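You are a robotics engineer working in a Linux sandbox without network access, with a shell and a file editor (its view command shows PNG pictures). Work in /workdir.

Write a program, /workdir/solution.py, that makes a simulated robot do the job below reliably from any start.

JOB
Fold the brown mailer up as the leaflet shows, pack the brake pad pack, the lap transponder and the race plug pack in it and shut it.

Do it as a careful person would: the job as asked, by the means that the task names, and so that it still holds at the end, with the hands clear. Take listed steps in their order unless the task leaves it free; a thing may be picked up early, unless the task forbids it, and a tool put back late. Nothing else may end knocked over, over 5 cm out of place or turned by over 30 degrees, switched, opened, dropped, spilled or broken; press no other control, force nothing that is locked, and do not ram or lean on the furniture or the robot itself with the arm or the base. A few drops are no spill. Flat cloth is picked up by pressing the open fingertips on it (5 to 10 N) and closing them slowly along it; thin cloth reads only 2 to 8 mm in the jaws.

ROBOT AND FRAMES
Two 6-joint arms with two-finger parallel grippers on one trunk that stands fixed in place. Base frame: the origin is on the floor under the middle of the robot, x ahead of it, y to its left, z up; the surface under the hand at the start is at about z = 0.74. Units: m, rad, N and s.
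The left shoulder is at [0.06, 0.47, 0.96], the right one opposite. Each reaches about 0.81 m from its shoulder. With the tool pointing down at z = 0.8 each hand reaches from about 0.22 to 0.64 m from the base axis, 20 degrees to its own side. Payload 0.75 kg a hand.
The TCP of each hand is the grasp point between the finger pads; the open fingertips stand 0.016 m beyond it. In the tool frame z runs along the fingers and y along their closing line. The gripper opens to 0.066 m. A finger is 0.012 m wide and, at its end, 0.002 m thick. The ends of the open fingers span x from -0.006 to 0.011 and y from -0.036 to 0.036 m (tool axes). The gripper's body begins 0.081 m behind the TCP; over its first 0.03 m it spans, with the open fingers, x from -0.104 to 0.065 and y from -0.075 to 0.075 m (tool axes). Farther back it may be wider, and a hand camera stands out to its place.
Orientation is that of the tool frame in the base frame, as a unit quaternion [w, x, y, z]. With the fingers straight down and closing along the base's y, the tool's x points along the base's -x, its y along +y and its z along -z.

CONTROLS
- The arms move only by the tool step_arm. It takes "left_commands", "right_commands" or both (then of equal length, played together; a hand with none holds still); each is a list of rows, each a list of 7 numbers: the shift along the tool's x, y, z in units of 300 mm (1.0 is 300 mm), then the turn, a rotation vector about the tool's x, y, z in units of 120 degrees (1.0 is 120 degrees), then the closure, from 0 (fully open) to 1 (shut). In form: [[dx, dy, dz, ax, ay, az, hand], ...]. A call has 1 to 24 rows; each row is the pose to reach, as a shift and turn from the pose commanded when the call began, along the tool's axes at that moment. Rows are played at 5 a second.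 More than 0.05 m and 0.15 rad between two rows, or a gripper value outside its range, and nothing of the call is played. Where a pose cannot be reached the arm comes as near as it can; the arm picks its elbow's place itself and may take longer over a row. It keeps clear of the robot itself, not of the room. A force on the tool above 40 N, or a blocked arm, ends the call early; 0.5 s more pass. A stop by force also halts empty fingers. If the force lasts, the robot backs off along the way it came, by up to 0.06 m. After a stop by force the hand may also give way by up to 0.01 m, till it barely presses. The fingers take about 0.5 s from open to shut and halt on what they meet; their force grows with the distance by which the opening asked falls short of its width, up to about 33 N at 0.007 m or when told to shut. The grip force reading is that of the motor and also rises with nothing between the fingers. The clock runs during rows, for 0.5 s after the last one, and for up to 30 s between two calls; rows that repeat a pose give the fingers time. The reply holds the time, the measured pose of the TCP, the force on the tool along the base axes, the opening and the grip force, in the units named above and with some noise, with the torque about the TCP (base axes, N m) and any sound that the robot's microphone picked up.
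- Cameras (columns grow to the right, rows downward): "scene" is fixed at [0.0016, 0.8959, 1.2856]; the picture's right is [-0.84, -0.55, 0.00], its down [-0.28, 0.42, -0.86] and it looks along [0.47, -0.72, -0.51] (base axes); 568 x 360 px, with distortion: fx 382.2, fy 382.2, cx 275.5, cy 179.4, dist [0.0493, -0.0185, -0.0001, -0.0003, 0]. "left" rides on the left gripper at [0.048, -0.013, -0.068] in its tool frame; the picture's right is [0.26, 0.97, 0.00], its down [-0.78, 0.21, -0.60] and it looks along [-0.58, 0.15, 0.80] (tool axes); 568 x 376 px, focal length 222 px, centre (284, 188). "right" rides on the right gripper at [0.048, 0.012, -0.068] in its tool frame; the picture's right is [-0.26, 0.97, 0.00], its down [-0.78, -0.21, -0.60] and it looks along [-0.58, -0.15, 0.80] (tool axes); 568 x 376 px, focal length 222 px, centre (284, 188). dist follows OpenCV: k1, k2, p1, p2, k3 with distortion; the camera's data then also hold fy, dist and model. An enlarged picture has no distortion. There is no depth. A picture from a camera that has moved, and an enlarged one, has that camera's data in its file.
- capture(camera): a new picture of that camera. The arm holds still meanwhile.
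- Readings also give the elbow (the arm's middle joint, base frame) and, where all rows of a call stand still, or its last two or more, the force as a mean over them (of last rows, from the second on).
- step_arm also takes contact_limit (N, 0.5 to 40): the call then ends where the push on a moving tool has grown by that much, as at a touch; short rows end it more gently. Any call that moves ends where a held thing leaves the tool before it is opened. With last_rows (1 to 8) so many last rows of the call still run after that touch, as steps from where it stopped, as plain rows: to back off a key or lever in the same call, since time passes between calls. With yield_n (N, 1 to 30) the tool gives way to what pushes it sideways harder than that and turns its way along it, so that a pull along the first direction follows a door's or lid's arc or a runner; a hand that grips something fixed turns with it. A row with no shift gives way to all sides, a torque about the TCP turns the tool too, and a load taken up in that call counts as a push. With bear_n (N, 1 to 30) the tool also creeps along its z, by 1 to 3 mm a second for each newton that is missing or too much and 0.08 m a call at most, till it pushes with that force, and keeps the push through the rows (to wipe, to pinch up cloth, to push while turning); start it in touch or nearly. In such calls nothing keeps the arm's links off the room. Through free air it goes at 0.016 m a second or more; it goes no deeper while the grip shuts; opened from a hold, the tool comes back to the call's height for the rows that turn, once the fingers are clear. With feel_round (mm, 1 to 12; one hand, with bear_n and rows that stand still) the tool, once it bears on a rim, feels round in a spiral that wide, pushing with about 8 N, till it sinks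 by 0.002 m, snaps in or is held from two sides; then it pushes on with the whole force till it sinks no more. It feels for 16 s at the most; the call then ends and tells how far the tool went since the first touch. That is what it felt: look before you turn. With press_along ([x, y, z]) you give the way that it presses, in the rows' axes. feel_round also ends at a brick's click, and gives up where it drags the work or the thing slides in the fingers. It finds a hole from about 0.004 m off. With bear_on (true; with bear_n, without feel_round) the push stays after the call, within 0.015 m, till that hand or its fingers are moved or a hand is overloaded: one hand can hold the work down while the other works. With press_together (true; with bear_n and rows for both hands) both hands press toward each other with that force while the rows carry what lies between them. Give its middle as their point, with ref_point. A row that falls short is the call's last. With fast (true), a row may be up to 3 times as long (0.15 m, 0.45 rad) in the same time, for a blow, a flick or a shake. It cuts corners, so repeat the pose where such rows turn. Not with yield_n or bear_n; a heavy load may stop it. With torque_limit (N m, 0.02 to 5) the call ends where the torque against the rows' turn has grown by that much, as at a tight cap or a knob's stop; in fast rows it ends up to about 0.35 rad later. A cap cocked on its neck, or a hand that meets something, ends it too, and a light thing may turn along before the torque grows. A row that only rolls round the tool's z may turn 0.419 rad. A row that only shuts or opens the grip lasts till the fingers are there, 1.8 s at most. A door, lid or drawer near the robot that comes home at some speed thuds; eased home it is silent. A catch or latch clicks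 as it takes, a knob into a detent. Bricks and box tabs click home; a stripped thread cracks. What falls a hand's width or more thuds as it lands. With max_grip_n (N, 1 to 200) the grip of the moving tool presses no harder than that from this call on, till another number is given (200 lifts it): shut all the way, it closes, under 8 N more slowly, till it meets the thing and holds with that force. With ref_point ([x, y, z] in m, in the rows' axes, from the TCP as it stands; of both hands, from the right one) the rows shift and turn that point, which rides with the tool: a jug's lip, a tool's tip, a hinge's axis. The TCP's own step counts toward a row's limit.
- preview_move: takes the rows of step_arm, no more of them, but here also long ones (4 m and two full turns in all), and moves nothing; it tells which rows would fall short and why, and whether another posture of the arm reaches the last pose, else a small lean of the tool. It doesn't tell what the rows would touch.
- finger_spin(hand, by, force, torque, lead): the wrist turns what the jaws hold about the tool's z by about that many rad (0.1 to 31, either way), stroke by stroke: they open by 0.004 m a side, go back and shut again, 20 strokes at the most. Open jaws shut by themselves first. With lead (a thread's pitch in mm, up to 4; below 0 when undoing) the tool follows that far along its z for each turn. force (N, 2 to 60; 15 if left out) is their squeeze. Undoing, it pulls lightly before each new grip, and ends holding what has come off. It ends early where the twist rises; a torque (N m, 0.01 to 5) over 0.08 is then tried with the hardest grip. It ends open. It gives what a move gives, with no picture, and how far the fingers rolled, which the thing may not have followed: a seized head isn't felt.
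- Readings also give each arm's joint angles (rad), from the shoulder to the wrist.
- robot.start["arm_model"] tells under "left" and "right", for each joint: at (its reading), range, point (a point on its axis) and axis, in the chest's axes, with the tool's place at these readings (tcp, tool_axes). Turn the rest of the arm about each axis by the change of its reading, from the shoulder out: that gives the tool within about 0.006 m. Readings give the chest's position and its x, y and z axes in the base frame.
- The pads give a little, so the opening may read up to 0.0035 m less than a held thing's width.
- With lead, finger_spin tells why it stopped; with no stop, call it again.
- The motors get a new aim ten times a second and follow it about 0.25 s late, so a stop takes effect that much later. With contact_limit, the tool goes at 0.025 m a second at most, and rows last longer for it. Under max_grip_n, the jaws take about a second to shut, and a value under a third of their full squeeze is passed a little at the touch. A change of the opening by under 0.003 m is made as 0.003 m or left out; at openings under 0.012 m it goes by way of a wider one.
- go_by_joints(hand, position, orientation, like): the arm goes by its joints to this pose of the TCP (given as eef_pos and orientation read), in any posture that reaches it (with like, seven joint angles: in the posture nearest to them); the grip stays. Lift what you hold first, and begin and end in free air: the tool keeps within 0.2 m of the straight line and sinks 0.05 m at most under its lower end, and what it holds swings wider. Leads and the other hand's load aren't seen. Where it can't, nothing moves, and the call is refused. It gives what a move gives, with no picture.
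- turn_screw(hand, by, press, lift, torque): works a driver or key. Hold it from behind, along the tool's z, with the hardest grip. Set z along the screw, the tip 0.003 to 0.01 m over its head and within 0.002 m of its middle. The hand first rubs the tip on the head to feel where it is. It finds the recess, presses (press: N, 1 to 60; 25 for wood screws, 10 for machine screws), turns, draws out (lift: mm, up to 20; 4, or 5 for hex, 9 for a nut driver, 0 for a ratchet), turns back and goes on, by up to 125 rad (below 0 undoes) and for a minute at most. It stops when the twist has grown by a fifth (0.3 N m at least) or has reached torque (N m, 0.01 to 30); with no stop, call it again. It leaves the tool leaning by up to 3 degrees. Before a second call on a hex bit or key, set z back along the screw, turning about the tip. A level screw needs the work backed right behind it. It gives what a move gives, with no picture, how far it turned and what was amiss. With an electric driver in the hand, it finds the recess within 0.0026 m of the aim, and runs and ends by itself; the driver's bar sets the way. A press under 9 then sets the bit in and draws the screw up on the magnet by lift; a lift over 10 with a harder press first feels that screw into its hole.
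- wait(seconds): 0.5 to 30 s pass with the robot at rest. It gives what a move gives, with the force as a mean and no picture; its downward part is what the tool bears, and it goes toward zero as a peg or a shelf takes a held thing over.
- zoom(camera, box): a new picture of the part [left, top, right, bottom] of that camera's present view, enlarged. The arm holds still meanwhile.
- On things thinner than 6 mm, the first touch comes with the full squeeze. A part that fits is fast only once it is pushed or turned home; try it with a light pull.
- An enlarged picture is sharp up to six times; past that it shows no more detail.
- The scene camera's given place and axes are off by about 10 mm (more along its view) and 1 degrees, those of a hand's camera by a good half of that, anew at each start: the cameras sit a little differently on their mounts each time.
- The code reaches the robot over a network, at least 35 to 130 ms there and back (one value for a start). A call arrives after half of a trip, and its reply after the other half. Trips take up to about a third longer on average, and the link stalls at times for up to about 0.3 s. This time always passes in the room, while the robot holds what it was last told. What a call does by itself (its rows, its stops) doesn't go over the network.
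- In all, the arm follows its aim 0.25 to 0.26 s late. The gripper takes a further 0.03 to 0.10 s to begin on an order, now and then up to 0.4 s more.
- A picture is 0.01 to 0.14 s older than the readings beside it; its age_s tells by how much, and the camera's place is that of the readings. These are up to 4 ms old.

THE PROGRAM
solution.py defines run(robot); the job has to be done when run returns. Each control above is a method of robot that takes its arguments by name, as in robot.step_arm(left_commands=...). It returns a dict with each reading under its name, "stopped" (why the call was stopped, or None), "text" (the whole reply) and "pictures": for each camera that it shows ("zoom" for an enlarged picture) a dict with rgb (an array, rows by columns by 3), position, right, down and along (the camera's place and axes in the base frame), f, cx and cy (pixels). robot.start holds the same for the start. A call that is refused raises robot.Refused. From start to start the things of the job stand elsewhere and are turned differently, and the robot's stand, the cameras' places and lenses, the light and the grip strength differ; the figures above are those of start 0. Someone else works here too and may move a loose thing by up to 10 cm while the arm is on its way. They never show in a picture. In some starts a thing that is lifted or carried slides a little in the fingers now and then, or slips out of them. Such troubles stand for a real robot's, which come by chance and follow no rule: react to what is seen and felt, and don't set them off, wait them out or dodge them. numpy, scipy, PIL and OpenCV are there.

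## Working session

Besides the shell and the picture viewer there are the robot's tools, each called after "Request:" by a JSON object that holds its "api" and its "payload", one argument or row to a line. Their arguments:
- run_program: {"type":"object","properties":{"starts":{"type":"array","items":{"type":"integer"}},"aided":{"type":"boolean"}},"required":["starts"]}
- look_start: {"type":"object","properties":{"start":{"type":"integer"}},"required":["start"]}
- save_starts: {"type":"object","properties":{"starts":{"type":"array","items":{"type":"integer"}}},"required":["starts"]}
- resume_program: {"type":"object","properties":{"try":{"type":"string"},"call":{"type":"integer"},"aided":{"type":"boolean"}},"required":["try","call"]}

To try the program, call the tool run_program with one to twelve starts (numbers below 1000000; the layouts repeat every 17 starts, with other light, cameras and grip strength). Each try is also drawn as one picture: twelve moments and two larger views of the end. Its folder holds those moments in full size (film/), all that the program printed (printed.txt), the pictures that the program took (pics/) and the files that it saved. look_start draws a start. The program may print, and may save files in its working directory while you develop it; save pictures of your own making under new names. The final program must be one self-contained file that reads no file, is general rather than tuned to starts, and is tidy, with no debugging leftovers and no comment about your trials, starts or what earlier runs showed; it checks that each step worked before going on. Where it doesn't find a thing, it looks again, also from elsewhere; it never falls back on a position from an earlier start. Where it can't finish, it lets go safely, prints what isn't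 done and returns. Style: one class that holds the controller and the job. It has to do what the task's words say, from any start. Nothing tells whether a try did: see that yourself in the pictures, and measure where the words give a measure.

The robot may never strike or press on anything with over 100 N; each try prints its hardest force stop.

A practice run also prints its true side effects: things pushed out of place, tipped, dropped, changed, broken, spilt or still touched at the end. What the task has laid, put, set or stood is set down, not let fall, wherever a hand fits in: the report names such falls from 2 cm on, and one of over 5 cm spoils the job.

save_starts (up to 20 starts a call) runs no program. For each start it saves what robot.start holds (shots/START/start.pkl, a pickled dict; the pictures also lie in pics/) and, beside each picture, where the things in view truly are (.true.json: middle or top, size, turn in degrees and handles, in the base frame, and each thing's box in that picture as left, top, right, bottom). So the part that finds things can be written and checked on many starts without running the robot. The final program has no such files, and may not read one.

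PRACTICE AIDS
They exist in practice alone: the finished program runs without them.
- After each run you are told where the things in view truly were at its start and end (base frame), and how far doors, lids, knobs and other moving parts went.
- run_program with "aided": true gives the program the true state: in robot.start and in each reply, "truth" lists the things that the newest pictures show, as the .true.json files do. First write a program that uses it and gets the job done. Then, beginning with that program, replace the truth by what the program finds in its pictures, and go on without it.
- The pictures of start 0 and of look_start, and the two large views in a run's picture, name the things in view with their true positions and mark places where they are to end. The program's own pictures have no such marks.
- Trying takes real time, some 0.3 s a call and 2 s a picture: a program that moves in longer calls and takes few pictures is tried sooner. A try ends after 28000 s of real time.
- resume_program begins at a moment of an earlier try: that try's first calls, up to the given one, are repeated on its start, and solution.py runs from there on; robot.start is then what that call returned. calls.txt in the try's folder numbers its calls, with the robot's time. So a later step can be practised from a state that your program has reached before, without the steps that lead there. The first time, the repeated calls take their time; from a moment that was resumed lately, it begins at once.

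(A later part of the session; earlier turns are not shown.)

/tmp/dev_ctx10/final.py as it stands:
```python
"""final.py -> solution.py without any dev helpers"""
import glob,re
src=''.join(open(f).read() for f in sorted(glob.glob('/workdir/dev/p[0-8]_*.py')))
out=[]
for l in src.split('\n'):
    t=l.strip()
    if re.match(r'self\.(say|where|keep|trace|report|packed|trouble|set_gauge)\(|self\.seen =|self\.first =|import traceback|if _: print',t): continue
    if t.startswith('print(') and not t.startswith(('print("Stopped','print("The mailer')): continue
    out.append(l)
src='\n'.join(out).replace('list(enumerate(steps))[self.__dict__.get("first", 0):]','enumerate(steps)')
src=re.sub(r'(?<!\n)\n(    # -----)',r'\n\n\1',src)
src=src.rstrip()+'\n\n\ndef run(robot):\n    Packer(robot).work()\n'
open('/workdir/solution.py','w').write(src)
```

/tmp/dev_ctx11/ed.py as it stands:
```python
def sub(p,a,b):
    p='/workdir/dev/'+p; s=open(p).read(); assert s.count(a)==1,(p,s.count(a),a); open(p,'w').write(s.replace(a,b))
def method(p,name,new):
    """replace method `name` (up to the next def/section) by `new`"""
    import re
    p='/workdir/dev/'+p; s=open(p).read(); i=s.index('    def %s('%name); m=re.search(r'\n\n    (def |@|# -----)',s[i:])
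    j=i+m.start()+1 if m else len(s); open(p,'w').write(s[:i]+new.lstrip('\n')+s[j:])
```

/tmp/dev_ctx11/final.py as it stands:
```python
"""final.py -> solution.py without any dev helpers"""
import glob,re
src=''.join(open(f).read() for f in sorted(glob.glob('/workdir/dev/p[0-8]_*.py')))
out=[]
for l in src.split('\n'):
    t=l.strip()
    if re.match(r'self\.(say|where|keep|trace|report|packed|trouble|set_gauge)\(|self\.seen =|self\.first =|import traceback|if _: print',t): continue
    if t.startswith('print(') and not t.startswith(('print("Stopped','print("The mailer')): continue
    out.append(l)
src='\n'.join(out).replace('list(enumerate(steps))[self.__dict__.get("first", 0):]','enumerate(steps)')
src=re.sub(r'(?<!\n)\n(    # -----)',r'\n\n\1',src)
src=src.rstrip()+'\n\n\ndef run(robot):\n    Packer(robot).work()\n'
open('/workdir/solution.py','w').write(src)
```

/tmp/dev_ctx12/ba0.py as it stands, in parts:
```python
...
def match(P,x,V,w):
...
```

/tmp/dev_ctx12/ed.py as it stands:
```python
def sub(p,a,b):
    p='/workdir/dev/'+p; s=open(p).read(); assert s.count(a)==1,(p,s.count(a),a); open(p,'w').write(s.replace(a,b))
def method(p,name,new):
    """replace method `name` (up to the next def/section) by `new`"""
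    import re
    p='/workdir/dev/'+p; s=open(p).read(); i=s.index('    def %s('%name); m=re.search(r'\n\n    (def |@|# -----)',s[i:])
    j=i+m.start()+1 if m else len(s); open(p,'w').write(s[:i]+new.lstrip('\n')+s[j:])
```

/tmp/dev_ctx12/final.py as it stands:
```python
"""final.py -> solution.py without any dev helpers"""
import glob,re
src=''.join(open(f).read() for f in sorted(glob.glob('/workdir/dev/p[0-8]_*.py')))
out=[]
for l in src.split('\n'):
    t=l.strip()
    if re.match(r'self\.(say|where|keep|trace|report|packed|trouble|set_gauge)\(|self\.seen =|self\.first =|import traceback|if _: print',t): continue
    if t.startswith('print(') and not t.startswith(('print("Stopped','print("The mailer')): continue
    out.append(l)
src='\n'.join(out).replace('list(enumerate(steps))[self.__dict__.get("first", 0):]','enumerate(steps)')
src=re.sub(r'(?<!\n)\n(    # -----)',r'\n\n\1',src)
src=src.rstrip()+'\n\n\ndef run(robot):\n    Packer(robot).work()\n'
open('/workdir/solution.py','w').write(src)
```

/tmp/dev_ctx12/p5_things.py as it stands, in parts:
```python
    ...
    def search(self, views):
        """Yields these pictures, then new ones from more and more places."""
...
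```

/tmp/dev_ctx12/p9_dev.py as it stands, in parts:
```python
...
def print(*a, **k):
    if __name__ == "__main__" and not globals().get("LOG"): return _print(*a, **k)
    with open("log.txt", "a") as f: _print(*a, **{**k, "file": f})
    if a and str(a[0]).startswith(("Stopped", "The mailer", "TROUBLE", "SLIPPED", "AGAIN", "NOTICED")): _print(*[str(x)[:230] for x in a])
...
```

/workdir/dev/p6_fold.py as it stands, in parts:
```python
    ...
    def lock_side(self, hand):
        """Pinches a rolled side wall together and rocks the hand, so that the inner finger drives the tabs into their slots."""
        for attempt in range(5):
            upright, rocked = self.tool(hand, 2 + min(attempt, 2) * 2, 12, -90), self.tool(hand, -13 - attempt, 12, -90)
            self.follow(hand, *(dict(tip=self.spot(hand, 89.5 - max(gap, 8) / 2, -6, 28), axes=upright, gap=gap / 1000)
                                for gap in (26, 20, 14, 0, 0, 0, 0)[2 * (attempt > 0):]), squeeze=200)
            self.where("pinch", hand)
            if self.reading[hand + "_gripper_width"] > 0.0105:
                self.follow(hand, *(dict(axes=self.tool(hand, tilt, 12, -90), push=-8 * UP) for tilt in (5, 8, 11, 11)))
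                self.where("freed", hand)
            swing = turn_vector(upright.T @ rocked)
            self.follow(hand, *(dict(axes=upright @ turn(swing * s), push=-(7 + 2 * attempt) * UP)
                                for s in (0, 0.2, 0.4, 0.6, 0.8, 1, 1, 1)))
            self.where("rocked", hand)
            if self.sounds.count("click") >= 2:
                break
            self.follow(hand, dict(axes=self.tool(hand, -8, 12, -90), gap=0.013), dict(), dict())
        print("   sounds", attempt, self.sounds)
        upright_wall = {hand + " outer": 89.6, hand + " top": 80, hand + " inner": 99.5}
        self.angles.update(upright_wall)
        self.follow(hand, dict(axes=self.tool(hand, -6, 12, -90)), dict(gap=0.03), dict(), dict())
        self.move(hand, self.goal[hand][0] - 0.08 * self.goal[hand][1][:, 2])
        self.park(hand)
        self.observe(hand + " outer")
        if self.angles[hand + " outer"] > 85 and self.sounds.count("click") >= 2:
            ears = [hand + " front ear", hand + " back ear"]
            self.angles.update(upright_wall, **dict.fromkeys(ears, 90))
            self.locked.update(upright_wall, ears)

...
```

```bash
cd /workdir && cat > /tmp/marg.py <<'E'
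import re,glob,collections,numpy as np
R=collections.defaultdict(list)
for f in sorted(glob.glob('/workdir/data/0[67]*_*/log.txt')):
    run=f.split('/')[-2]
    if int(run[:3])<60: continue
    last=''
    for l in open(f):
        m=re.match(r'\[(.+?) t=\d+ #(\d+)\](.*)',l)
        if not m: continue
        if m[1]!='obs': last=m[1]; continue
        body=m[3].split('|')[0]
        q=float(re.search(r'q([\d.]+)',body)[1]); R['q'].append((q,q,run,m[2],last))
        for n,a,t in re.findall(r'(\w+)=(-?\d+)(?:\((-?\d+)\))?',body):
            R[n].append((int(a),int(t) if t else int(a),run,m[2],last))
        last=''
print('q',sorted(R.pop('q'))[:14])
for n,v in R.items():
    e=np.array([a-t for a,t,*_ in v]); o=np.argsort(-abs(e))[:6]
    print(n,len(v),[v[k] for k in o if abs(e[k])>5])
E
python3 /tmp/marg.py | cut -c1-420; for f in data/07[2-7]_*/log.txt; do grep "obs" $f | tail -2 | cut -d'|' -f1 | sed 's/.*\] //' | paste - - ; done | cut -c1-120
```

```text
q [(0.2, 0.2, '072_2043', '460', ''), (0.33, 0.33, '076_3017', '119', 'ready'), (0.44, 0.44, '072_2043', '457', 'wings over'), (0.45, 0.45, '076_3017', '125', ''), (0.48, 0.48, '076_3017', '122', ''), (0.72, 0.72, '062_16', '327', 'over'), (0.72, 0.72, '072_1019', '336', 'over'), (0.76, 0.76, '062_15', '300', 'over'), (0.76, 0.76, '062_8', '324', 'over'), (0.76, 0.76, '065_108', '433', '105'), (0.77, 0.77, '062_16', 
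back 735 [(17, 0, '076_3017', '119', 'ready')]
front 557 [(117, 90, '072_2043', '460', '')]
tuck 317 [(136, 88, '062_12', '461', '62'), (135, 88, '069_212', '463', '62'), (71, 100, '068_110', '589', '62'), (74, 100, '068_110', '566', '62'), (77, 100, '068_110', '573', ''), (71, 88, '077_3021', '474', '62')]
LFE 174 [(98, 90, '062_16', '338', 'eased'), (97, 90, '063_111', '330', 'eased'), (97, 90, '065_107', '303', 'eased'), (97, 90, '065_114', '330', 'eased'), (97, 90, '065_110', '333', 'eased'), (97, 90, '065_113', '328', 'eased')]
RFE 159 [(53, 0, '076_3017', '125', ''), (53, 0, '076_3017', '122', ''), (99, 90, '060_10', '312', 'eased'), (99, 90, '062_11', '272', 'eased'), (99, 90, '072_2048', '281', 'eased'), (98, 90, '060_2', '291', 'eased')]
lid 539 [(22, 0, '076_3017', '122', ''), (22, 0, '076_3017', '125', ''), (89, 77, '068_110', '573', ''), (8, 0, '063_115', '103', '72')]
LBE 281 [(107, 90, '068_110', '556', '62'), (0, -13, '063_115', '142', 'back over'), (-1, -14, '063_109', '168', 'right back ear over'), (-1, -14, '063_109', '175', ''), (-2, -14, '063_109', '182', ''), (-2, -14, '063_109', '157', 'right front ear over')]
RBE 244 [(3, -13, '063_104', '162', 'back over'), (4, -12, '069_206', '163', 'back over'), (2, -13, '076_3011', '157', 'back over'), (0, -13, '063_111', '143', 'back over'), (-2, -14, '063_109', '142', 'back over'), (-1, -13, '063_103', '161', 'back over')]
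RI 165 [(24, 38, '065_107', '245', 'over'), (25, 37, '072_2043', '264', 'over'), (25, 35, '069_211', '268', 'over'), (25, 34, '062_16', '272', 'over'), (26, 35, '076_3011', '285', 'over'), (25, 34, '069_207', '262', 'over')]
RO 145 [(81, 90, '079_4002', '276', 'eased')]
RT 83 [(63, 50, '065_107', '245', 'over'), (65, 54, '072_2043', '264', 'over'), (65, 57, '063_106', '276', 'over'), (72, 80, '062_12', '273', 'eased'), (64, 56, '069_207', '262', 'over'), (64, 56, '069_211', '268', 'over')]
LT 161 [(56, 81, '068_110', '589', '62'), (59, 81, '068_110', '566', '62'), (60, 81, '068_110', '573', ''), (63, 81, '068_110', '556', '62'), (63, 81, '068_110', '579', ''), (67, 82, '060_9', '306', 'over')]
LI 207 [(26, 10, '060_9', '306', 'over'), (1, 16, '062_11', '307', '48'), (26, 11, '072_2045', '294', 'over'), (26, 39, '062_11', '316', 'over'), (26, 13, '062_5', '288', 'over'), (25, 13, '060_13', '327', 'over')]
LO 164 [(28, 20, '062_11', '307', '48'), (98, 90, '065_114', '330', 'eased'), (97, 90, '076_3012', '334', 'eased'), (96, 90, '069_210', '313', 'eased')]
LW 190 [(128, 84, '072_2043', '460', ''), (-12, 0, '076_3017', '122', ''), (103, 93, '069_212', '463', '62'), (102, 93, '069_212', '470', ''), (102, 93, '076_3009', '513', ''), (101, 92, '076_3013', '489', '')]
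RW 152 [(23, 0, '076_3017', '125', ''), (117, 98, '072_2043', '460', ''), (-17, 0, '076_3017', '122', ''), (83, 98, '072_2043', '457', 'wings over'), (96, 90, '065_116', '480', 'lid 62'), (96, 90, '065_116', '497', '')]
back=92 lid=89 tuck=86(89) 	lid=90 
lid=90 tuck=91(88) 	lid=86 
lid=10 tuck=54 LW=93 	lid=33 tuck=56 
lid=90 tuck=84(88) 	lid=90 
back=92 lid=89 tuck=85(88) LW=93(91) 	lid=90 
lid=90 tuck=86(88) LW=94 	lid=89 
back=92 lid=90 tuck=85(88) 	lid=91 
back=93 lid=89(91) tuck=93(88) 	lid=90 
back=92 lid=90 tuck=86(88) LW=102(93) 	lid=89 LW=102(93) 
back=92 lid=89 tuck=77(89) LW=92(90) 	lid=87(91) tuck=83(89) 
back=92 lid=90 tuck=91(88) LW=95(92) 	lid=91 
lid=90 tuck=77(89) 	lid=91 tuck=85 
back=92 lid=89 tuck=85(89) LW=100(92) 	lid=90 LW=101(92) 
back=92 lid=90 tuck=85(88) LW=97(94) 	lid=91 
back=93 lid=89 tuck=86(90) LW=95(92) 	lid=89 
back=92 lid=89 tuck=77(89) 	lid=92 tuck=84 
    self.observe(*creases)	  File "solution.py", line 947, in observe
back=92 lid=90 tuck=91(88) 	lid=89 
back=92 lid=90 tuck=85(88) LW=95(92) 	lid=87 
lid=89 tuck=89 LW=98(93) 	lid=87 LW=98(93) 
back=92 lid=90 tuck=75(88) 	lid=92 tuck=84 
lid=90 tuck=71(88) 	lid=88 tuck=75 
back=92 lid=89 tuck=86(89) 	lid=90 
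back=92 lid=90 tuck=90(88) 	lid=88 tuck=87 
back=92 lid=90 tuck=97(89) 	lid=87 
lid=90 tuck=89 	lid=87 
```

```bash
cd /workdir && python3 - <<'E'
exec(open('/workdir/dev/ed.py').read())
sub('p6_fold.py','if self.angles[hand + " outer"] > 85 and','if self.angles[hand + " outer"] > 75 and')
E
grep -n '" outer"\] > 75' dev/p6_fold.py; grep -v " s step_arm$\| s capture$\| s zoom$\| s wait$\| s go_by_joints$" runs/078_start4003/calls.txt | head; cat runs/078_start4003/printed.txt; sed -n 1,4p runs/078_start4003/calls.txt
```

```text
256:        if self.angles[hand + " outer"] > 75 and self.sounds.count("click") >= 2:
The mailer is folded, packed and shut.
1 2.9 s go_by_joints
2 3.9 s go_by_joints
3 5.1 s step_arm
4 5.2 s capture
```

View /workdir/runs/078_start4003/film.png

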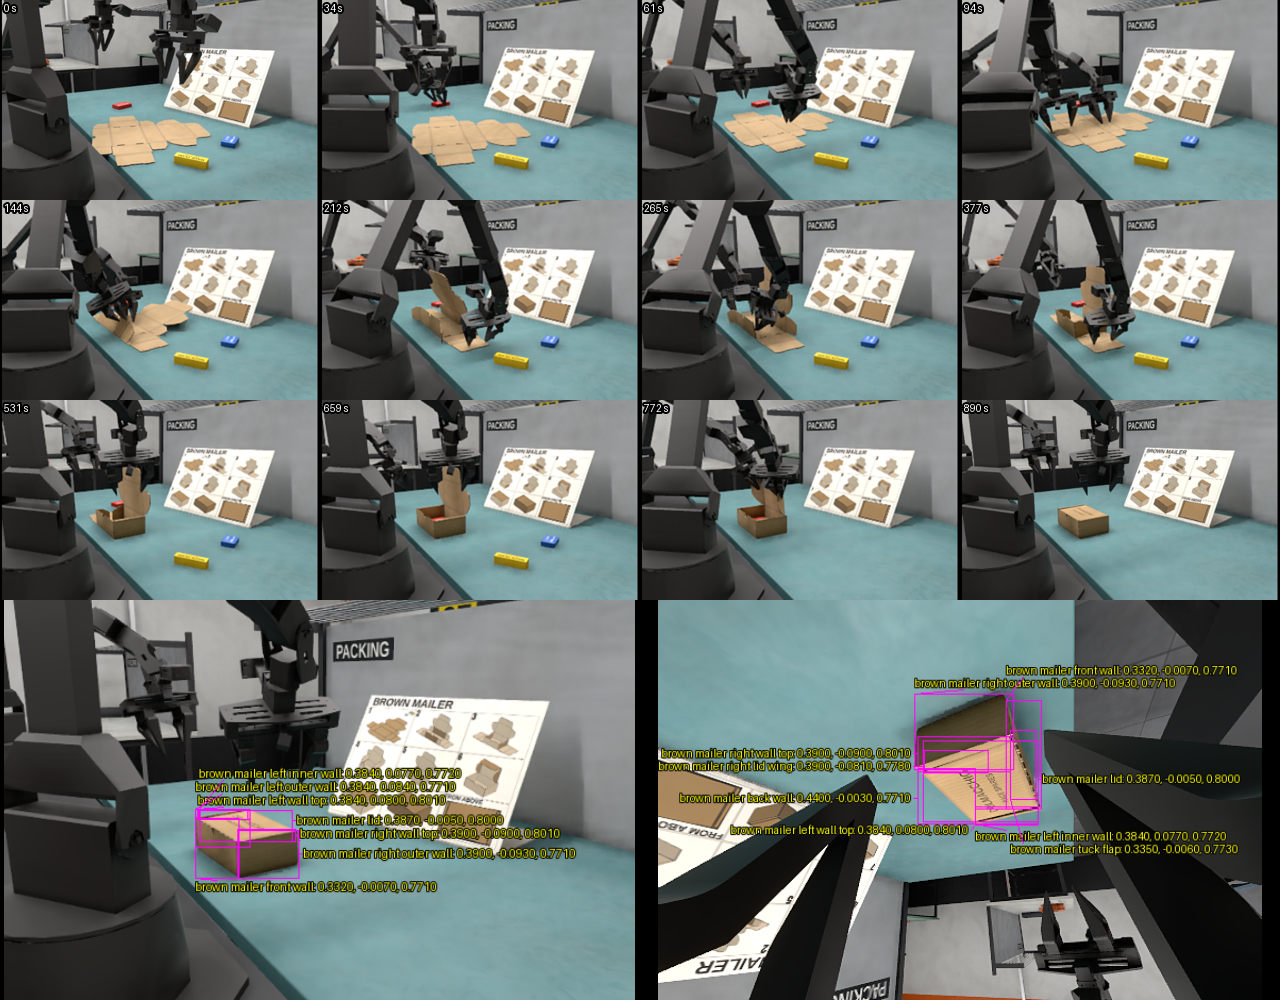

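```bash
cd /workdir && python3 dev/final.py && python3 dev/lint.py; diff solution.py dev/old/final_078.py; cp solution.py dev/old/final_080.py
```

```text
bad call hold 1646
bad call come 1681
bad call hold 1959
unused __init__
unused run
1839c1839
<         if self.angles[hand + " outer"] > 75 and self.sounds.count("click") >= 2:
---
>         if self.angles[hand + " outer"] > 85 and self.sounds.count("click") >= 2:
```

Request:
{"api": "run_program", "payload": {
  "starts": [4002,4010,4011,4012,4013,4014,4015,4016]
}}

```text
start 4002: the program ran to its end; ended at 881 s after 476 calls; force stops 0; side effects: none; picture: runs/080_start4002/film.png
truly, at the start (base frame, m): brown mailer middle [0.307, -0.162, 0.741], turned -102.0 degrees; brake pad pack middle [0.426, 0.186, 0.748], turned -173.0 degrees; brown mailer inside top [0.311, -0.163, 0.743], turned -102.0 degrees; lap transponder middle [0.445, -0.453, 0.749], turned 169.0 degrees; race plug pack middle [0.231, -0.442, 0.751], turned 79.0 degrees; brown mailer left front ear middle [0.249, -0.039, 0.741], turned to -0.0 degrees (shut 90.0, open 0.0); brown mailer left outer wall middle [0.331, -0.047, 0.741], turned to -0.0 degrees (shut 90.0, open 0.0); brown mailer left wall top middle [0.338, -0.014, 0.741], turned to 0.0 degrees (shut 90.0, open 0.0); brown mailer left inner wall middle [0.344, 0.017, 0.741], turned to 0.0 degrees (shut 90.0, open 0.0); brown mailer front wall middle [0.225, -0.145, 0.741], turned to -0.0 degrees (shut 90.0, open 0.0); brown mailer left back ear middle [0.409, -0.073, 0.741], turned to 0.0 degrees (shut 90.0, open 0.0); brown mailer back wall middle [0.389, -0.179, 0.741], turned to -0.0 degrees (shut 90.0, open 0.0); brown mailer left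 lid wing middle [0.489, -0.1, 0.741], turned to 0.0 degrees (shut 90.0, open 0.0); brown mailer right front ear middle [0.204, -0.252, 0.741], turned to -0.0 degrees (shut 90.0, open 0.0); brown mailer right outer wall middle [0.283, -0.278, 0.741], turned to -0.0 degrees (shut 90.0, open 0.0); brown mailer lid middle [0.469, -0.196, 0.741], turned to -0.0 degrees (shut 90.0, open 0.0)
truly, at the end (base frame, m): brown mailer middle [0.39, -0.009, 0.741], turned -86.0 degrees; brown mailer left wall top middle [0.384, 0.076, 0.801], turned to 80.6 degrees (shut 90.0, open 0.0); brown mailer right wall top middle [0.396, -0.094, 0.801], turned to 81.0 degrees (shut 90.0, open 0.0); brown mailer left outer wall middle [0.384, 0.079, 0.771], turned to 89.6 degrees (shut 90.0, open 0.0); brown mailer left inner wall middle [0.385, 0.072, 0.773], turned to 98.6 degrees (shut 90.0, open 0.0); brown mailer right outer wall middle [0.396, -0.097, 0.771], turned to 89.6 degrees (shut 90.0, open 0.0); brown mailer right inner wall middle [0.396, -0.09, 0.773], turned to 98.2 degrees (shut 90.0, open 0.0); brown mailer lid middle [0.391, -0.009, 0.798], turned to 91.3 degrees (shut 90.0, open 0.0); brown mailer front wall middle [0.336, -0.013, 0.771], turned to 89.2 degrees (shut 90.0, open 0.0); brown mailer tuck flap middle [0.339, -0.013, 0.77], turned to 88.3 degrees (shut 90.0, open 0.0); brown mailer back wall middle [0.443, -0.006, 0.771], turned to 91.2 degrees (shut 90.0, open 0.0); mailer leaflet middle [0.752, -0.23, 0.873], turned -92.0 degrees
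truly, parts that move: brown mailer left front ear turns from 90 (shut) to 0 (open) degrees: -0 at the start, -37.8 to 158.6 on the way, 89.9 at the end; brown mailer left outer wall turns from 90 (shut) to 0 (open) degrees: -0 at the start, -0 to 90.4 on the way, 89.6 at the end; brown mailer left wall top turns from 90 (shut) to 0 (open) degrees: 0 at the start, -0.4 to 98.3 on the way, 80.6 at the end; brown mailer left inner wall turns from 90 (shut) to 0 (open) degrees: 0 at the start, 0 to 100.6 on the way, 98.6 at the end; brown mailer front wall turns from 90 (shut) to 0 (open) degrees: -0 at the start, -0 to 149.3 on the way, 89.2 at the end; brown mailer left back ear turns from 90 (shut) to 0 (open) degrees: 0 at the start, -28.3 to 160.7 on the way, 90 at the end; brown mailer back wall turns from 90 (shut) to 0 (open) degrees: -0 at the start, -0 to 148.5 on the way, 91.2 at the end; brown mailer left lid wing turns from 90 (shut) to 0 (open) degrees: 0 at the start, -0.4 to 155.5 on the way, 91.7 at the end
The mailer is folded, packed and shut.

start 4010: the program ran to its end; ended at 901 s after 471 calls; force stops 0; side effects: none; picture: runs/080_start4010/film.png
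truly, at the start (base frame, m): brown mailer middle [0.415, -0.14, 0.741], turned -20.0 degrees; brake pad pack middle [0.446, 0.355, 0.748], turned -161.0 degrees; brown mailer inside top [0.416, -0.136, 0.743], turned -20.0 degrees; lap transponder middle [0.511, -0.356, 0.749], turned -83.0 degrees; race plug pack middle [0.408, -0.334, 0.751], turned -162.0 degrees; brown mailer left lid wing middle [0.38, 0.05, 0.741], turned to 0.0 degrees (shut 90.0, open 0.0); brown mailer left back ear middle [0.341, -0.025, 0.741], turned to 0.0 degrees (shut 90.0, open 0.0); brown mailer front wall middle [0.386, -0.218, 0.741], turned to 0.0 degrees (shut 90.0, open 0.0); brown mailer right front ear middle [0.489, -0.255, 0.741], turned to -0.0 degrees (shut 90.0, open 0.0); brown mailer lid middle [0.472, 0.015, 0.741], turned to -0.0 degrees (shut 90.0, open 0.0); brown mailer tuck flap middle [0.499, 0.089, 0.741], turned to -0.0 degrees (shut 90.0, open 0.0); brown mailer back wall middle [0.444, -0.061, 0.741], turned to -0.0 degrees (shut 90.0, open 0.0); brown mailer left wall top middle [0.273, -0.088, 0.741], turned to 0.0 degrees (shut 90.0, open 0.0); brown mailer left outer wall middle [0.304, -0.099, 0.741], turned to -0.0 degrees (shut 90.0, open 0.0); brown mailer left inner wall middle [0.243, -0.077, 0.741], turned to 0.0 degrees (shut 90.0, open 0.0); brown mailer left front ear middle [0.285, -0.179, 0.741], turned to -0.0 degrees (shut 90.0, open 0.0)
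truly, at the end (base frame, m): brown mailer middle [0.377, 0.008, 0.741], turned -89.0 degrees; brown mailer left wall top middle [0.376, 0.093, 0.801], turned to 81.1 degrees (shut 90.0, open 0.0); brown mailer right wall top middle [0.379, -0.078, 0.801], turned to 80.8 degrees (shut 90.0, open 0.0); brown mailer left outer wall middle [0.376, 0.096, 0.771], turned to 89.6 degrees (shut 90.0, open 0.0); brown mailer left inner wall middle [0.376, 0.089, 0.773], turned to 98.1 degrees (shut 90.0, open 0.0); brown mailer left lid wing middle [0.377, 0.084, 0.777], turned to 91.2 degrees (shut 90.0, open 0.0); brown mailer right outer wall middle [0.379, -0.081, 0.771], turned to 89.6 degrees (shut 90.0, open 0.0); brown mailer right inner wall middle [0.378, -0.074, 0.773], turned to 98.4 degrees (shut 90.0, open 0.0); brown mailer lid middle [0.378, 0.008, 0.798], turned to 91.5 degrees (shut 90.0, open 0.0); brown mailer front wall middle [0.323, 0.007, 0.771], turned to 89.4 degrees (shut 90.0, open 0.0); brown mailer back wall middle [0.431, 0.008, 0.771], turned to 91.0 degrees (shut 90.0, open 0.0)
truly, parts that move: brown mailer left lid wing turns from 90 (shut) to 0 (open) degrees: 0 at the start, -0.7 to 159.8 on the way, 91.2 at the end; brown mailer left back ear turns from 90 (shut) to 0 (open) degrees: 0 at the start, -28.2 to 160.4 on the way, 89.5 at the end; brown mailer front wall turns from 90 (shut) to 0 (open) degrees: 0 at the start, 0 to 148.7 on the way, 89.4 at the end; brown mailer right front ear turns from 90 (shut) to 0 (open) degrees: -0 at the start, -35.5 to 159.5 on the way, 89.5 at the end; brown mailer lid turns from 90 (shut) to 0 (open) degrees: -0 at the start, -7.6 to 91.5 on the way, 91.5 at the end; brown mailer tuck flap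 turns from 90 (shut) to 0 (open) degrees: -0 at the start, -1.1 to 109.3 on the way, 88 at the end; brown mailer back wall turns from 90 (shut) to 0 (open) degrees: -0 at the start, -0 to 148.4 on the way, 91 at the end; brown mailer left wall top turns from 90 (shut) to 0 (open) degrees: 0 at the start, -0.4 to 98.9 on the way, 81.1 at the end
The mailer is folded, packed and shut.

start 4011: the program ran to its end; ended at 880 s after 488 calls; force stops 0; side effects: none; picture: runs/080_start4011/film.png
truly, at the start (base frame, m): brown mailer middle [0.333, 0.03, 0.741], turned -83.0 degrees; brake pad pack middle [0.388, 0.375, 0.748], turned 100.0 degrees; brown mailer inside top [0.337, 0.031, 0.743], turned -83.0 degrees; lap transponder middle [0.509, -0.126, 0.749], turned -85.0 degrees; race plug pack middle [0.438, -0.254, 0.751], turned 17.0 degrees; brown mailer right outer wall middle [0.347, -0.087, 0.741], turned to -0.0 degrees (shut 90.0, open 0.0); brown mailer right wall top middle [0.351, -0.119, 0.741], turned to 0.0 degrees (shut 90.0, open 0.0); brown mailer right inner wall middle [0.355, -0.151, 0.741], turned to 0.0 degrees (shut 90.0, open 0.0); brown mailer left inner wall middle [0.311, 0.212, 0.741], turned to 0.0 degrees (shut 90.0, open 0.0); brown mailer left wall top middle [0.315, 0.18, 0.741], turned to 0.0 degrees (shut 90.0, open 0.0); brown mailer right front ear middle [0.265, -0.087, 0.741], turned to -0.0 degrees (shut 90.0, open 0.0); brown mailer left back ear middle [0.402, 0.148, 0.741], turned to 0.0 degrees (shut 90.0, open 0.0); brown mailer left outer wall middle [0.319, 0.148, 0.741], turned to -0.0 degrees (shut 90.0, open 0.0); brown mailer right back ear middle [0.428, -0.068, 0.741], turned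 to 0.0 degrees (shut 90.0, open 0.0); brown mailer left lid wing middle [0.486, 0.148, 0.741], turned to 0.0 degrees (shut 90.0, open 0.0); brown mailer front wall middle [0.251, 0.02, 0.741], turned to 0.0 degrees (shut 90.0, open 0.0)
truly, at the end (base frame, m): brown mailer middle [0.383, 0.003, 0.741], turned -89.0 degrees; brown mailer left wall top middle [0.381, 0.088, 0.801], turned to 81.8 degrees (shut 90.0, open 0.0); brown mailer right wall top middle [0.384, -0.082, 0.801], turned to 81.5 degrees (shut 90.0, open 0.0); brown mailer left outer wall middle [0.381, 0.091, 0.771], turned to 89.6 degrees (shut 90.0, open 0.0); brown mailer left inner wall middle [0.381, 0.084, 0.772], turned to 97.5 degrees (shut 90.0, open 0.0); brown mailer left lid wing middle [0.382, 0.079, 0.777], turned to 93.1 degrees (shut 90.0, open 0.0); brown mailer right outer wall middle [0.384, -0.086, 0.771], turned to 89.6 degrees (shut 90.0, open 0.0); brown mailer right lid wing middle [0.385, -0.074, 0.777], turned to 90.6 degrees (shut 90.0, open 0.0); brown mailer right inner wall middle [0.384, -0.079, 0.773], turned to 97.7 degrees (shut 90.0, open 0.0); brown mailer lid middle [0.383, 0.003, 0.798], turned to 91.0 degrees (shut 90.0, open 0.0); brown mailer front wall middle [0.328, 0.002, 0.771], turned to 89.2 degrees (shut 90.0, open 0.0); brown mailer tuck flap middle [0.331, 0.002, 0.77], turned to 88.5 degrees (shut 90.0, open 0.0); brown mailer back wall middle [0.436, 0.004, 0.771], turned to 91.2 degrees (shut 90.0, open 0.0)
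truly, parts that move: brown mailer right outer wall turns from 90 (shut) to 0 (open) degrees: -0 at the start, -0 to 90.4 on the way, 89.6 at the end; brown mailer right wall top turns from 90 (shut) to 0 (open) degrees: 0 at the start, -0.4 to 98.4 on the way, 81.5 at the end; brown mailer right inner wall turns from 90 (shut) to 0 (open) degrees: 0 at the start, 0 to 102.1 on the way, 97.7 at the end; brown mailer left inner wall turns from 90 (shut) to 0 (open) degrees: 0 at the start, 0 to 105.3 on the way, 97.5 at the end; brown mailer left wall top turns from 90 (shut) to 0 (open) degrees: 0 at the start, -0.4 to 99 on the way, 81.8 at the end; brown mailer right front ear turns from 90 (shut) to 0 (open) degrees: -0 at the start, -38.6 to 160.8 on the way, 89.5 at the end; brown mailer left back ear turns from 90 (shut) to 0 (open) degrees: 0 at the start, -28 to 161.6 on the way, 89.5 at the end; brown mailer left outer wall turns from 90 (shut) to 0 (open) degrees: -0 at the start, -0 to 90.4 on the way, 89.6 at the end
The mailer is folded, packed and shut.

start 4012: the program ran to its end; ended at 933 s after 501 calls; force stops 0; side effects: none; picture: runs/080_start4012/film.png
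truly, at the start (base frame, m): brown mailer middle [0.483, 0.195, 0.741], turned 33.0 degrees; brake pad pack middle [0.308, 0.513, 0.748], turned 66.0 degrees; brown mailer inside top [0.481, 0.198, 0.743], turned 33.0 degrees; lap transponder middle [0.477, -0.118, 0.749], turned -170.0 degrees; race plug pack middle [0.519, -0.265, 0.751], turned 111.0 degrees; brown mailer lid middle [0.394, 0.334, 0.741], turned to -0.0 degrees (shut 90.0, open 0.0); brown mailer tuck flap middle [0.351, 0.4, 0.741], turned to -0.0 degrees (shut 90.0, open 0.0); brown mailer left lid wing middle [0.311, 0.281, 0.741], turned to 0.0 degrees (shut 90.0, open 0.0); brown mailer back wall middle [0.438, 0.265, 0.741], turned to -0.0 degrees (shut 90.0, open 0.0); brown mailer right lid wing middle [0.476, 0.388, 0.741], turned to 0.0 degrees (shut 90.0, open 0.0); brown mailer left back ear middle [0.347, 0.205, 0.741], turned to 0.0 degrees (shut 90.0, open 0.0); brown mailer right back ear middle [0.53, 0.323, 0.741], turned to 0.0 degrees (shut 90.0, open 0.0); brown mailer left outer wall middle [0.384, 0.131, 0.741], turned to -0.0 degrees (shut 90.0, open 0.0); brown mailer left wall top middle [0.356, 0.113, 0.741], turned to 0.0 degrees (shut 90.0, open 0.0); brown mailer right outer wall middle [0.582, 0.259, 0.741], turned to -0.0 degrees (shut 90.0, open 0.0); brown mailer left inner wall middle [0.329, 0.096, 0.741], turned to 0.0 degrees (shut 90.0, open 0.0)
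truly, at the end (base frame, m): brown mailer middle [0.382, -0.003, 0.741], turned -88.0 degrees; brown mailer left wall top middle [0.38, 0.082, 0.801], turned to 80.5 degrees (shut 90.0, open 0.0); brown mailer right wall top middle [0.384, -0.088, 0.801], turned to 80.5 degrees (shut 90.0, open 0.0); brown mailer left outer wall middle [0.379, 0.085, 0.771], turned to 89.6 degrees (shut 90.0, open 0.0); brown mailer right outer wall middle [0.384, -0.091, 0.771], turned to 89.6 degrees (shut 90.0, open 0.0); brown mailer left inner wall middle [0.38, 0.078, 0.773], turned to 98.7 degrees (shut 90.0, open 0.0); brown mailer left lid wing middle [0.381, 0.073, 0.777], turned to 92.7 degrees (shut 90.0, open 0.0); brown mailer right inner wall middle [0.384, -0.084, 0.773], turned to 98.8 degrees (shut 90.0, open 0.0); brown mailer lid middle [0.382, -0.003, 0.798], turned to 91.4 degrees (shut 90.0, open 0.0); brown mailer front wall middle [0.328, -0.004, 0.771], turned to 89.4 degrees (shut 90.0, open 0.0); brown mailer tuck flap middle [0.331, -0.004, 0.77], turned to 88.2 degrees (shut 90.0, open 0.0); brown mailer back wall middle [0.435, -0.002, 0.771], turned to 91.0 degrees (shut 90.0, open 0.0)
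truly, parts that move: brown mailer lid turns from 90 (shut) to 0 (open) degrees: -0 at the start, -8.1 to 91.4 on the way, 91.4 at the end; brown mailer tuck flap turns from 90 (shut) to 0 (open) degrees: -0 at the start, -0 to 107.3 on the way, 88.2 at the end; brown mailer left lid wing turns from 90 (shut) to 0 (open) degrees: 0 at the start, -0.4 to 158.9 on the way, 92.7 at the end; brown mailer back wall turns from 90 (shut) to 0 (open) degrees: -0 at the start, -0 to 148.4 on the way, 91 at the end; brown mailer right lid wing turns from 90 (shut) to 0 (open) degrees: 0 at the start, -0.1 to 166.4 on the way, 89.5 at the end; brown mailer left back ear turns from 90 (shut) to 0 (open) degrees: 0 at the start, -28 to 160.2 on the way, 89.5 at the end; brown mailer right back ear turns from 90 (shut) to 0 (open) degrees: 0 at the start, -28 to 160.1 on the way, 89.5 at the end; brown mailer left outer wall turns from 90 (shut) to 0 (open) degrees: -0 at the start, -0 to 90.4 on the way, 89.6 at the end
The mailer is folded, packed and shut.

start 4013: the program ran to its end; ended at 884 s after 475 calls; force stops 1, the hardest at 40 N; side effects: none; picture: runs/080_start4013/film.png
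truly, at the start (base frame, m): brown mailer middle [0.445, -0.124, 0.741], turned -134.0 degrees; brake pad pack middle [0.475, 0.143, 0.748], turned 172.0 degrees; brown mailer inside top [0.448, -0.127, 0.743], turned -134.0 degrees; lap transponder middle [0.487, -0.464, 0.749], turned -38.0 degrees; race plug pack middle [0.364, -0.411, 0.751], turned 45.0 degrees; brown mailer right back ear middle [0.429, -0.26, 0.741], turned to 0.0 degrees (shut 90.0, open 0.0); brown mailer right inner wall middle [0.318, -0.257, 0.741], turned to 0.0 degrees (shut 90.0, open 0.0); brown mailer right lid wing middle [0.497, -0.31, 0.741], turned to 0.0 degrees (shut 90.0, open 0.0); brown mailer right wall top middle [0.341, -0.234, 0.741], turned to 0.0 degrees (shut 90.0, open 0.0); brown mailer right outer wall middle [0.363, -0.21, 0.741], turned to -0.0 degrees (shut 90.0, open 0.0); brown mailer back wall middle [0.505, -0.182, 0.741], turned to -0.0 degrees (shut 90.0, open 0.0); brown mailer lid middle [0.564, -0.239, 0.741], turned to -0.0 degrees (shut 90.0, open 0.0); brown mailer right front ear middle [0.31, -0.146, 0.741], turned to -0.0 degrees (shut 90.0, open 0.0); brown mailer front wall middle [0.384, -0.067, 0.741], turned to 0.0 degrees (shut 90.0, open 0.0); brown mailer tuck flap middle [0.621, -0.292, 0.741], turned to -0.0 degrees (shut 90.0, open 0.0); brown mailer left front ear middle [0.46, 0.011, 0.741], turned to -0.0 degrees (shut 90.0, open 0.0)
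truly, at the end (base frame, m): brown mailer middle [0.378, -0.013, 0.741], turned -89.0 degrees; brown mailer left wall top middle [0.377, 0.072, 0.801], turned to 81.0 degrees (shut 90.0, open 0.0); brown mailer right wall top middle [0.38, -0.098, 0.801], turned to 80.6 degrees (shut 90.0, open 0.0); brown mailer left outer wall middle [0.377, 0.076, 0.771], turned to 89.6 degrees (shut 90.0, open 0.0); brown mailer left inner wall middle [0.377, 0.069, 0.773], turned to 98.3 degrees (shut 90.0, open 0.0); brown mailer right outer wall middle [0.38, -0.101, 0.771], turned to 89.6 degrees (shut 90.0, open 0.0); brown mailer right lid wing middle [0.38, -0.09, 0.777], turned to 89.6 degrees (shut 90.0, open 0.0); brown mailer right inner wall middle [0.379, -0.094, 0.773], turned to 98.6 degrees (shut 90.0, open 0.0); brown mailer lid middle [0.379, -0.013, 0.798], turned to 91.2 degrees (shut 90.0, open 0.0); brown mailer front wall middle [0.324, -0.014, 0.771], turned to 89.2 degrees (shut 90.0, open 0.0); brown mailer tuck flap middle [0.327, -0.014, 0.77], turned to 88.3 degrees (shut 90.0, open 0.0); brown mailer back wall middle [0.432, -0.012, 0.771], turned to 91.2 degrees (shut 90.0, open 0.0)
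truly, parts that move: brown mailer right back ear turns from 90 (shut) to 0 (open) degrees: 0 at the start, -28.3 to 159.7 on the way, 89.5 at the end; brown mailer right inner wall turns from 90 (shut) to 0 (open) degrees: 0 at the start, 0 to 105.6 on the way, 98.6 at the end; brown mailer right lid wing turns from 90 (shut) to 0 (open) degrees: 0 at the start, 0 to 168.4 on the way, 89.6 at the end; brown mailer right wall top turns from 90 (shut) to 0 (open) degrees: 0 at the start, -0.4 to 97.4 on the way, 80.6 at the end; brown mailer right outer wall turns from 90 (shut) to 0 (open) degrees: -0 at the start, -0 to 90.4 on the way, 89.6 at the end; brown mailer back wall turns from 90 (shut) to 0 (open) degrees: -0 at the start, -0 to 148.4 on the way, 91.2 at the end; brown mailer lid turns from 90 (shut) to 0 (open) degrees: -0 at the start, -8.7 to 91.2 on the way, 91.2 at the end; brown mailer right front ear turns from 90 (shut) to 0 (open) degrees: -0 at the start, -37.3 to 161.3 on the way, 89.5 at the end
The mailer is folded, packed and shut.

start 4014: the program ran to its end; ended at 949 s after 513 calls; force stops 0; side effects: none; picture: runs/080_start4014/film.png
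truly, at the start (base frame, m): brown mailer middle [0.293, -0.065, 0.741], turned -105.0 degrees; brake pad pack middle [0.364, 0.303, 0.748], turned 111.0 degrees; brown mailer inside top [0.297, -0.066, 0.743], turned -105.0 degrees; lap transponder middle [0.271, -0.397, 0.749], turned -169.0 degrees; race plug pack middle [0.394, -0.286, 0.751], turned 20.0 degrees; brown mailer left outer wall middle [0.324, 0.049, 0.741], turned to -0.0 degrees (shut 90.0, open 0.0); brown mailer left front ear middle [0.242, 0.061, 0.741], turned to -0.0 degrees (shut 90.0, open 0.0); brown mailer left wall top middle [0.333, 0.08, 0.741], turned to 0.0 degrees (shut 90.0, open 0.0); brown mailer front wall middle [0.213, -0.043, 0.741], turned to 0.0 degrees (shut 90.0, open 0.0); brown mailer left inner wall middle [0.341, 0.111, 0.741], turned to 0.0 degrees (shut 90.0, open 0.0); brown mailer left back ear middle [0.401, 0.018, 0.741], turned to 0.0 degrees (shut 90.0, open 0.0); brown mailer right lid wing middle [0.427, -0.204, 0.741], turned to 0.0 degrees (shut 90.0, open 0.0); brown mailer back wall middle [0.373, -0.087, 0.741], turned to -0.0 degrees (shut 90.0, open 0.0); brown mailer right back ear middle [0.343, -0.192, 0.741], turned to 0.0 degrees (shut 90.0, open 0.0); brown mailer right inner wall middle [0.244, -0.242, 0.741], turned to 0.0 degrees (shut 90.0, open 0.0); brown mailer right wall top middle [0.253, -0.211, 0.741], turned to 0.0 degrees (shut 90.0, open 0.0)
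truly, at the end (base frame, m): brown mailer middle [0.38, -0.002, 0.741], turned -87.0 degrees; brown mailer left wall top middle [0.375, 0.083, 0.801], turned to 80.4 degrees (shut 90.0, open 0.0); brown mailer right wall top middle [0.385, -0.087, 0.801], turned to 80.0 degrees (shut 90.0, open 0.0); brown mailer left outer wall middle [0.375, 0.086, 0.771], turned to 89.6 degrees (shut 90.0, open 0.0); brown mailer left inner wall middle [0.375, 0.079, 0.773], turned to 98.8 degrees (shut 90.0, open 0.0); brown mailer right outer wall middle [0.386, -0.09, 0.771], turned to 89.6 degrees (shut 90.0, open 0.0); brown mailer right inner wall middle [0.385, -0.083, 0.773], turned to 99.2 degrees (shut 90.0, open 0.0); brown mailer right lid wing middle [0.386, -0.078, 0.777], turned to 92.9 degrees (shut 90.0, open 0.0); brown mailer lid middle [0.381, -0.002, 0.798], turned to 91.2 degrees (shut 90.0, open 0.0); brown mailer front wall middle [0.326, -0.005, 0.771], turned to 89.3 degrees (shut 90.0, open 0.0); brown mailer tuck flap middle [0.329, -0.005, 0.77], turned to 88.4 degrees (shut 90.0, open 0.0); brown mailer back wall middle [0.434, 0.001, 0.771], turned to 91.1 degrees (shut 90.0, open 0.0); mailer leaflet middle [0.661, -0.216, 0.873], turned -101.0 degrees
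truly, parts that move: brown mailer left outer wall turns from 90 (shut) to 0 (open) degrees: -0 at the start, -0 to 90.4 on the way, 89.6 at the end; brown mailer left front ear turns from 90 (shut) to 0 (open) degrees: -0 at the start, -37.4 to 158.7 on the way, 89.8 at the end; brown mailer left wall top turns from 90 (shut) to 0 (open) degrees: 0 at the start, -0.4 to 98.9 on the way, 80.4 at the end; brown mailer front wall turns from 90 (shut) to 0 (open) degrees: 0 at the start, 0 to 149.1 on the way, 89.3 at the end; brown mailer left inner wall turns from 90 (shut) to 0 (open) degrees: 0 at the start, 0 to 100.6 on the way, 98.8 at the end; brown mailer left back ear turns from 90 (shut) to 0 (open) degrees: 0 at the start, -27.9 to 161.1 on the way, 89.8 at the end; brown mailer right lid wing turns from 90 (shut) to 0 (open) degrees: 0 at the start, 0 to 157.5 on the way, 92.9 at the end; brown mailer back wall turns from 90 (shut) to 0 (open) degrees: -0 at the start, -0 to 148.3 on the way, 91.1 at the end
The mailer is folded, packed and shut.

start 4015: the program crashed; ended at 0 s after 0 calls; force stops 0; side effects: none; picture: runs/080_start4015/film.png
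truly, at the start (base frame, m): brown mailer middle [0.341, -0.123, 0.741], turned -81.0 degrees; brake pad pack middle [0.424, 0.207, 0.748], turned -102.0 degrees; brown mailer inside top [0.345, -0.122, 0.743], turned -81.0 degrees; lap transponder middle [0.396, -0.424, 0.749], turned -158.0 degrees; race plug pack middle [0.521, -0.366, 0.751], turned 149.0 degrees; brown mailer left outer wall middle [0.323, -0.006, 0.741], turned to -0.0 degrees (shut 90.0, open 0.0); brown mailer left wall top middle [0.318, 0.026, 0.741], turned to 0.0 degrees (shut 90.0, open 0.0); brown mailer left back ear middle [0.405, -0.003, 0.741], turned to 0.0 degrees (shut 90.0, open 0.0); brown mailer left inner wall middle [0.313, 0.058, 0.741], turned to 0.0 degrees (shut 90.0, open 0.0); brown mailer left front ear middle [0.243, -0.028, 0.741], turned to -0.0 degrees (shut 90.0, open 0.0); brown mailer back wall middle [0.423, -0.11, 0.741], turned to -0.0 degrees (shut 90.0, open 0.0); brown mailer left lid wing middle [0.49, 0.0, 0.741], turned to 0.0 degrees (shut 90.0, open 0.0); brown mailer front wall middle [0.259, -0.135, 0.741], turned to 0.0 degrees (shut 90.0, open 0.0); brown mailer lid middle [0.504, -0.098, 0.741], turned to -0.0 degrees (shut 90.0, open 0.0); brown mailer right inner wall middle [0.368, -0.304, 0.741], turned to 0.0 degrees (shut 90.0, open 0.0); brown mailer right wall top middle [0.364, -0.272, 0.741], turned to 0.0 degrees (shut 90.0, open 0.0)
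truly, at the end (base frame, m): brown mailer middle [0.341, -0.123, 0.741], turned -81.0 degrees; brake pad pack middle [0.424, 0.207, 0.748], turned -102.0 degrees; brown mailer inside top [0.345, -0.122, 0.743], turned -81.0 degrees; lap transponder middle [0.396, -0.424, 0.749], turned -158.0 degrees; race plug pack middle [0.521, -0.366, 0.751], turned 149.0 degrees; brown mailer left outer wall middle [0.323, -0.006, 0.741], turned to -0.0 degrees (shut 90.0, open 0.0); brown mailer left wall top middle [0.318, 0.026, 0.741], turned to 0.0 degrees (shut 90.0, open 0.0); brown mailer left back ear middle [0.405, -0.003, 0.741], turned to 0.0 degrees (shut 90.0, open 0.0); brown mailer left inner wall middle [0.313, 0.058, 0.741], turned to 0.0 degrees (shut 90.0, open 0.0); brown mailer left front ear middle [0.243, -0.028, 0.741], turned to -0.0 degrees (shut 90.0, open 0.0); brown mailer back wall middle [0.423, -0.11, 0.741], turned to -0.0 degrees (shut 90.0, open 0.0); brown mailer left lid wing middle [0.49, 0.0, 0.741], turned to 0.0 degrees (shut 90.0, open 0.0); brown mailer front wall middle [0.259, -0.135, 0.741], turned to 0.0 degrees (shut 90.0, open 0.0); brown mailer lid middle [0.504, -0.098, 0.741], turned to -0.0 degrees (shut 90.0, open 0.0); brown mailer right inner wall middle [0.368, -0.304, 0.741], turned to 0.0 degrees (shut 90.0, open 0.0); brown mailer right wall top middle [0.364, -0.272, 0.741], turned to 0.0 degrees (shut 90.0, open 0.0)
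truly, parts that move: brown mailer left outer wall turns from 90 (shut) to 0 (open) degrees: -0 at the start, -0 to -0 on the way, -0 at the end; brown mailer left wall top turns from 90 (shut) to 0 (open) degrees: 0 at the start, 0 to 0 on the way, 0 at the end; brown mailer left back ear turns from 90 (shut) to 0 (open) degrees: 0 at the start, 0 to 0 on the way, 0 at the end; brown mailer left inner wall turns from 90 (shut) to 0 (open) degrees: 0 at the start, 0 to 0 on the way, 0 at the end; brown mailer left front ear turns from 90 (shut) to 0 (open) degrees: -0 at the start, -0 to -0 on the way, -0 at the end; brown mailer back wall turns from 90 (shut) to 0 (open) degrees: -0 at the start, -0 to -0 on the way, -0 at the end; brown mailer left lid wing turns from 90 (shut) to 0 (open) degrees: 0 at the start, 0 to 0 on the way, 0 at the end; brown mailer front wall turns from 90 (shut) to 0 (open) degrees: 0 at the start, 0 to 0 on the way, 0 at the end
Traceback (most recent call last):
  File "solution.py", line 2091, in run
    Packer(robot).work()
    ~~~~~~~~~~~~~~~~~~^^
  File "solution.py", line 2082, in work
    step()
    ~~~~^^
  File "solution.py", line 2033, in lay_out
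    self.begin()
    ~~~~~~~~~~^^
  File "solution.py", line 993, in begin
    views = [self.view_of(camera, pictures[camera]) for camera in ("scene", *HANDS)]
             ~~~~~~~~~~~~^^^^^^^^^^^^^^^^^^^^^^^^^^
  File "solution.py", line 598, in view_of
    view.update(q=q, torque=weight_torque(camera, q), read=read, gap=self.reading[camera + "_gripper_width"])
                            ~~~~~~~~~~~~~^^^^^^^^^^^
  File "solution.py", line 173, in weight_torque
    tcp, _, points, hinges = chain(hand, q)
                             ~~~~~^^^^^^^^^
  File "solution.py", line 158, in chain
    r0 = rz(q[0])
            ~^^^
TypeError: 'NoneType' object is not subscriptable

start 4016: the program ran to its end; ended at 949 s after 511 calls; force stops 0; side effects: none; picture: runs/080_start4016/film.png
truly, at the start (base frame, m): brown mailer middle [0.316, 0.035, 0.741], turned -87.0 degrees; brake pad pack middle [0.317, 0.391, 0.748], turned -108.0 degrees; brown mailer inside top [0.32, 0.035, 0.743], turned -87.0 degrees; lap transponder middle [0.344, -0.243, 0.749], turned 98.0 degrees; race plug pack middle [0.48, -0.172, 0.751], turned 52.0 degrees; brown mailer right inner wall middle [0.325, -0.148, 0.741], turned to 0.0 degrees (shut 90.0, open 0.0); brown mailer right wall top middle [0.323, -0.116, 0.741], turned to 0.0 degrees (shut 90.0, open 0.0); brown mailer right outer wall middle [0.322, -0.083, 0.741], turned to -0.0 degrees (shut 90.0, open 0.0); brown mailer right back ear middle [0.403, -0.07, 0.741], turned to 0.0 degrees (shut 90.0, open 0.0); brown mailer right lid wing middle [0.487, -0.056, 0.741], turned to 0.0 degrees (shut 90.0, open 0.0); brown mailer right front ear middle [0.239, -0.078, 0.741], turned to -0.0 degrees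 (shut 90.0, open 0.0); brown mailer left outer wall middle [0.311, 0.152, 0.741], turned to -0.0 degrees (shut 90.0, open 0.0); brown mailer left wall top middle [0.309, 0.185, 0.741], turned to 0.0 degrees (shut 90.0, open 0.0); brown mailer left back ear middle [0.393, 0.147, 0.741], turned to 0.0 degrees (shut 90.0, open 0.0); brown mailer left inner wall middle [0.308, 0.217, 0.741], turned to 0.0 degrees (shut 90.0, open 0.0); brown mailer left front ear middle [0.229, 0.139, 0.741], turned to -0.0 degrees (shut 90.0, open 0.0)
truly, at the end (base frame, m): brown mailer middle [0.378, 0.0, 0.741], turned -88.0 degrees; brown mailer left wall top middle [0.375, 0.085, 0.801], turned to 81.1 degrees (shut 90.0, open 0.0); brown mailer right wall top middle [0.381, -0.085, 0.801], turned to 81.2 degrees (shut 90.0, open 0.0); brown mailer left outer wall middle [0.375, 0.088, 0.771], turned to 89.6 degrees (shut 90.0, open 0.0); brown mailer left lid wing middle [0.376, 0.077, 0.778], turned to 90.2 degrees (shut 90.0, open 0.0); brown mailer left inner wall middle [0.375, 0.081, 0.773], turned to 98.1 degrees (shut 90.0, open 0.0); brown mailer right outer wall middle [0.382, -0.089, 0.771], turned to 89.6 degrees (shut 90.0, open 0.0); brown mailer right lid wing middle [0.381, -0.076, 0.778], turned to 92.2 degrees (shut 90.0, open 0.0); brown mailer right inner wall middle [0.381, -0.081, 0.773], turned to 98.0 degrees (shut 90.0, open 0.0); brown mailer lid middle [0.378, 0.0, 0.799], turned to 90.3 degrees (shut 90.0, open 0.0); brown mailer tuck flap middle [0.327, -0.002, 0.772], turned to 89.3 degrees (shut 90.0, open 0.0); brown mailer front wall middle [0.324, -0.002, 0.771], turned to 89.2 degrees (shut 90.0, open 0.0); brown mailer back wall middle [0.432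, 0.002, 0.771], turned to 91.2 degrees (shut 90.0, open 0.0); mailer leaflet middle [0.725, -0.112, 0.873], turned -103.0 degrees
truly, parts that move: brown mailer right inner wall turns from 90 (shut) to 0 (open) degrees: 0 at the start, 0 to 102.9 on the way, 98 at the end; brown mailer right wall top turns from 90 (shut) to 0 (open) degrees: 0 at the start, -0.4 to 98.5 on the way, 81.2 at the end; brown mailer right outer wall turns from 90 (shut) to 0 (open) degrees: -0 at the start, -0 to 90.4 on the way, 89.6 at the end; brown mailer right back ear turns from 90 (shut) to 0 (open) degrees: 0 at the start, -29.5 to 160.4 on the way, 89.5 at the end; brown mailer right lid wing turns from 90 (shut) to 0 (open) degrees: 0 at the start, 0 to 156.3 on the way, 92.2 at the end; brown mailer right front ear turns from 90 (shut) to 0 (open) degrees: -0 at the start, -40.6 to 159.6 on the way, 89.5 at the end; brown mailer left outer wall turns from 90 (shut) to 0 (open) degrees: -0 at the start, -0 to 90.5 on the way, 89.6 at the end; brown mailer left wall top turns from 90 (shut) to 0 (open) degrees: 0 at the start, -0.5 to 98.9 on the way, 81.1 at the end
The mailer is folded, packed and shut.
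```

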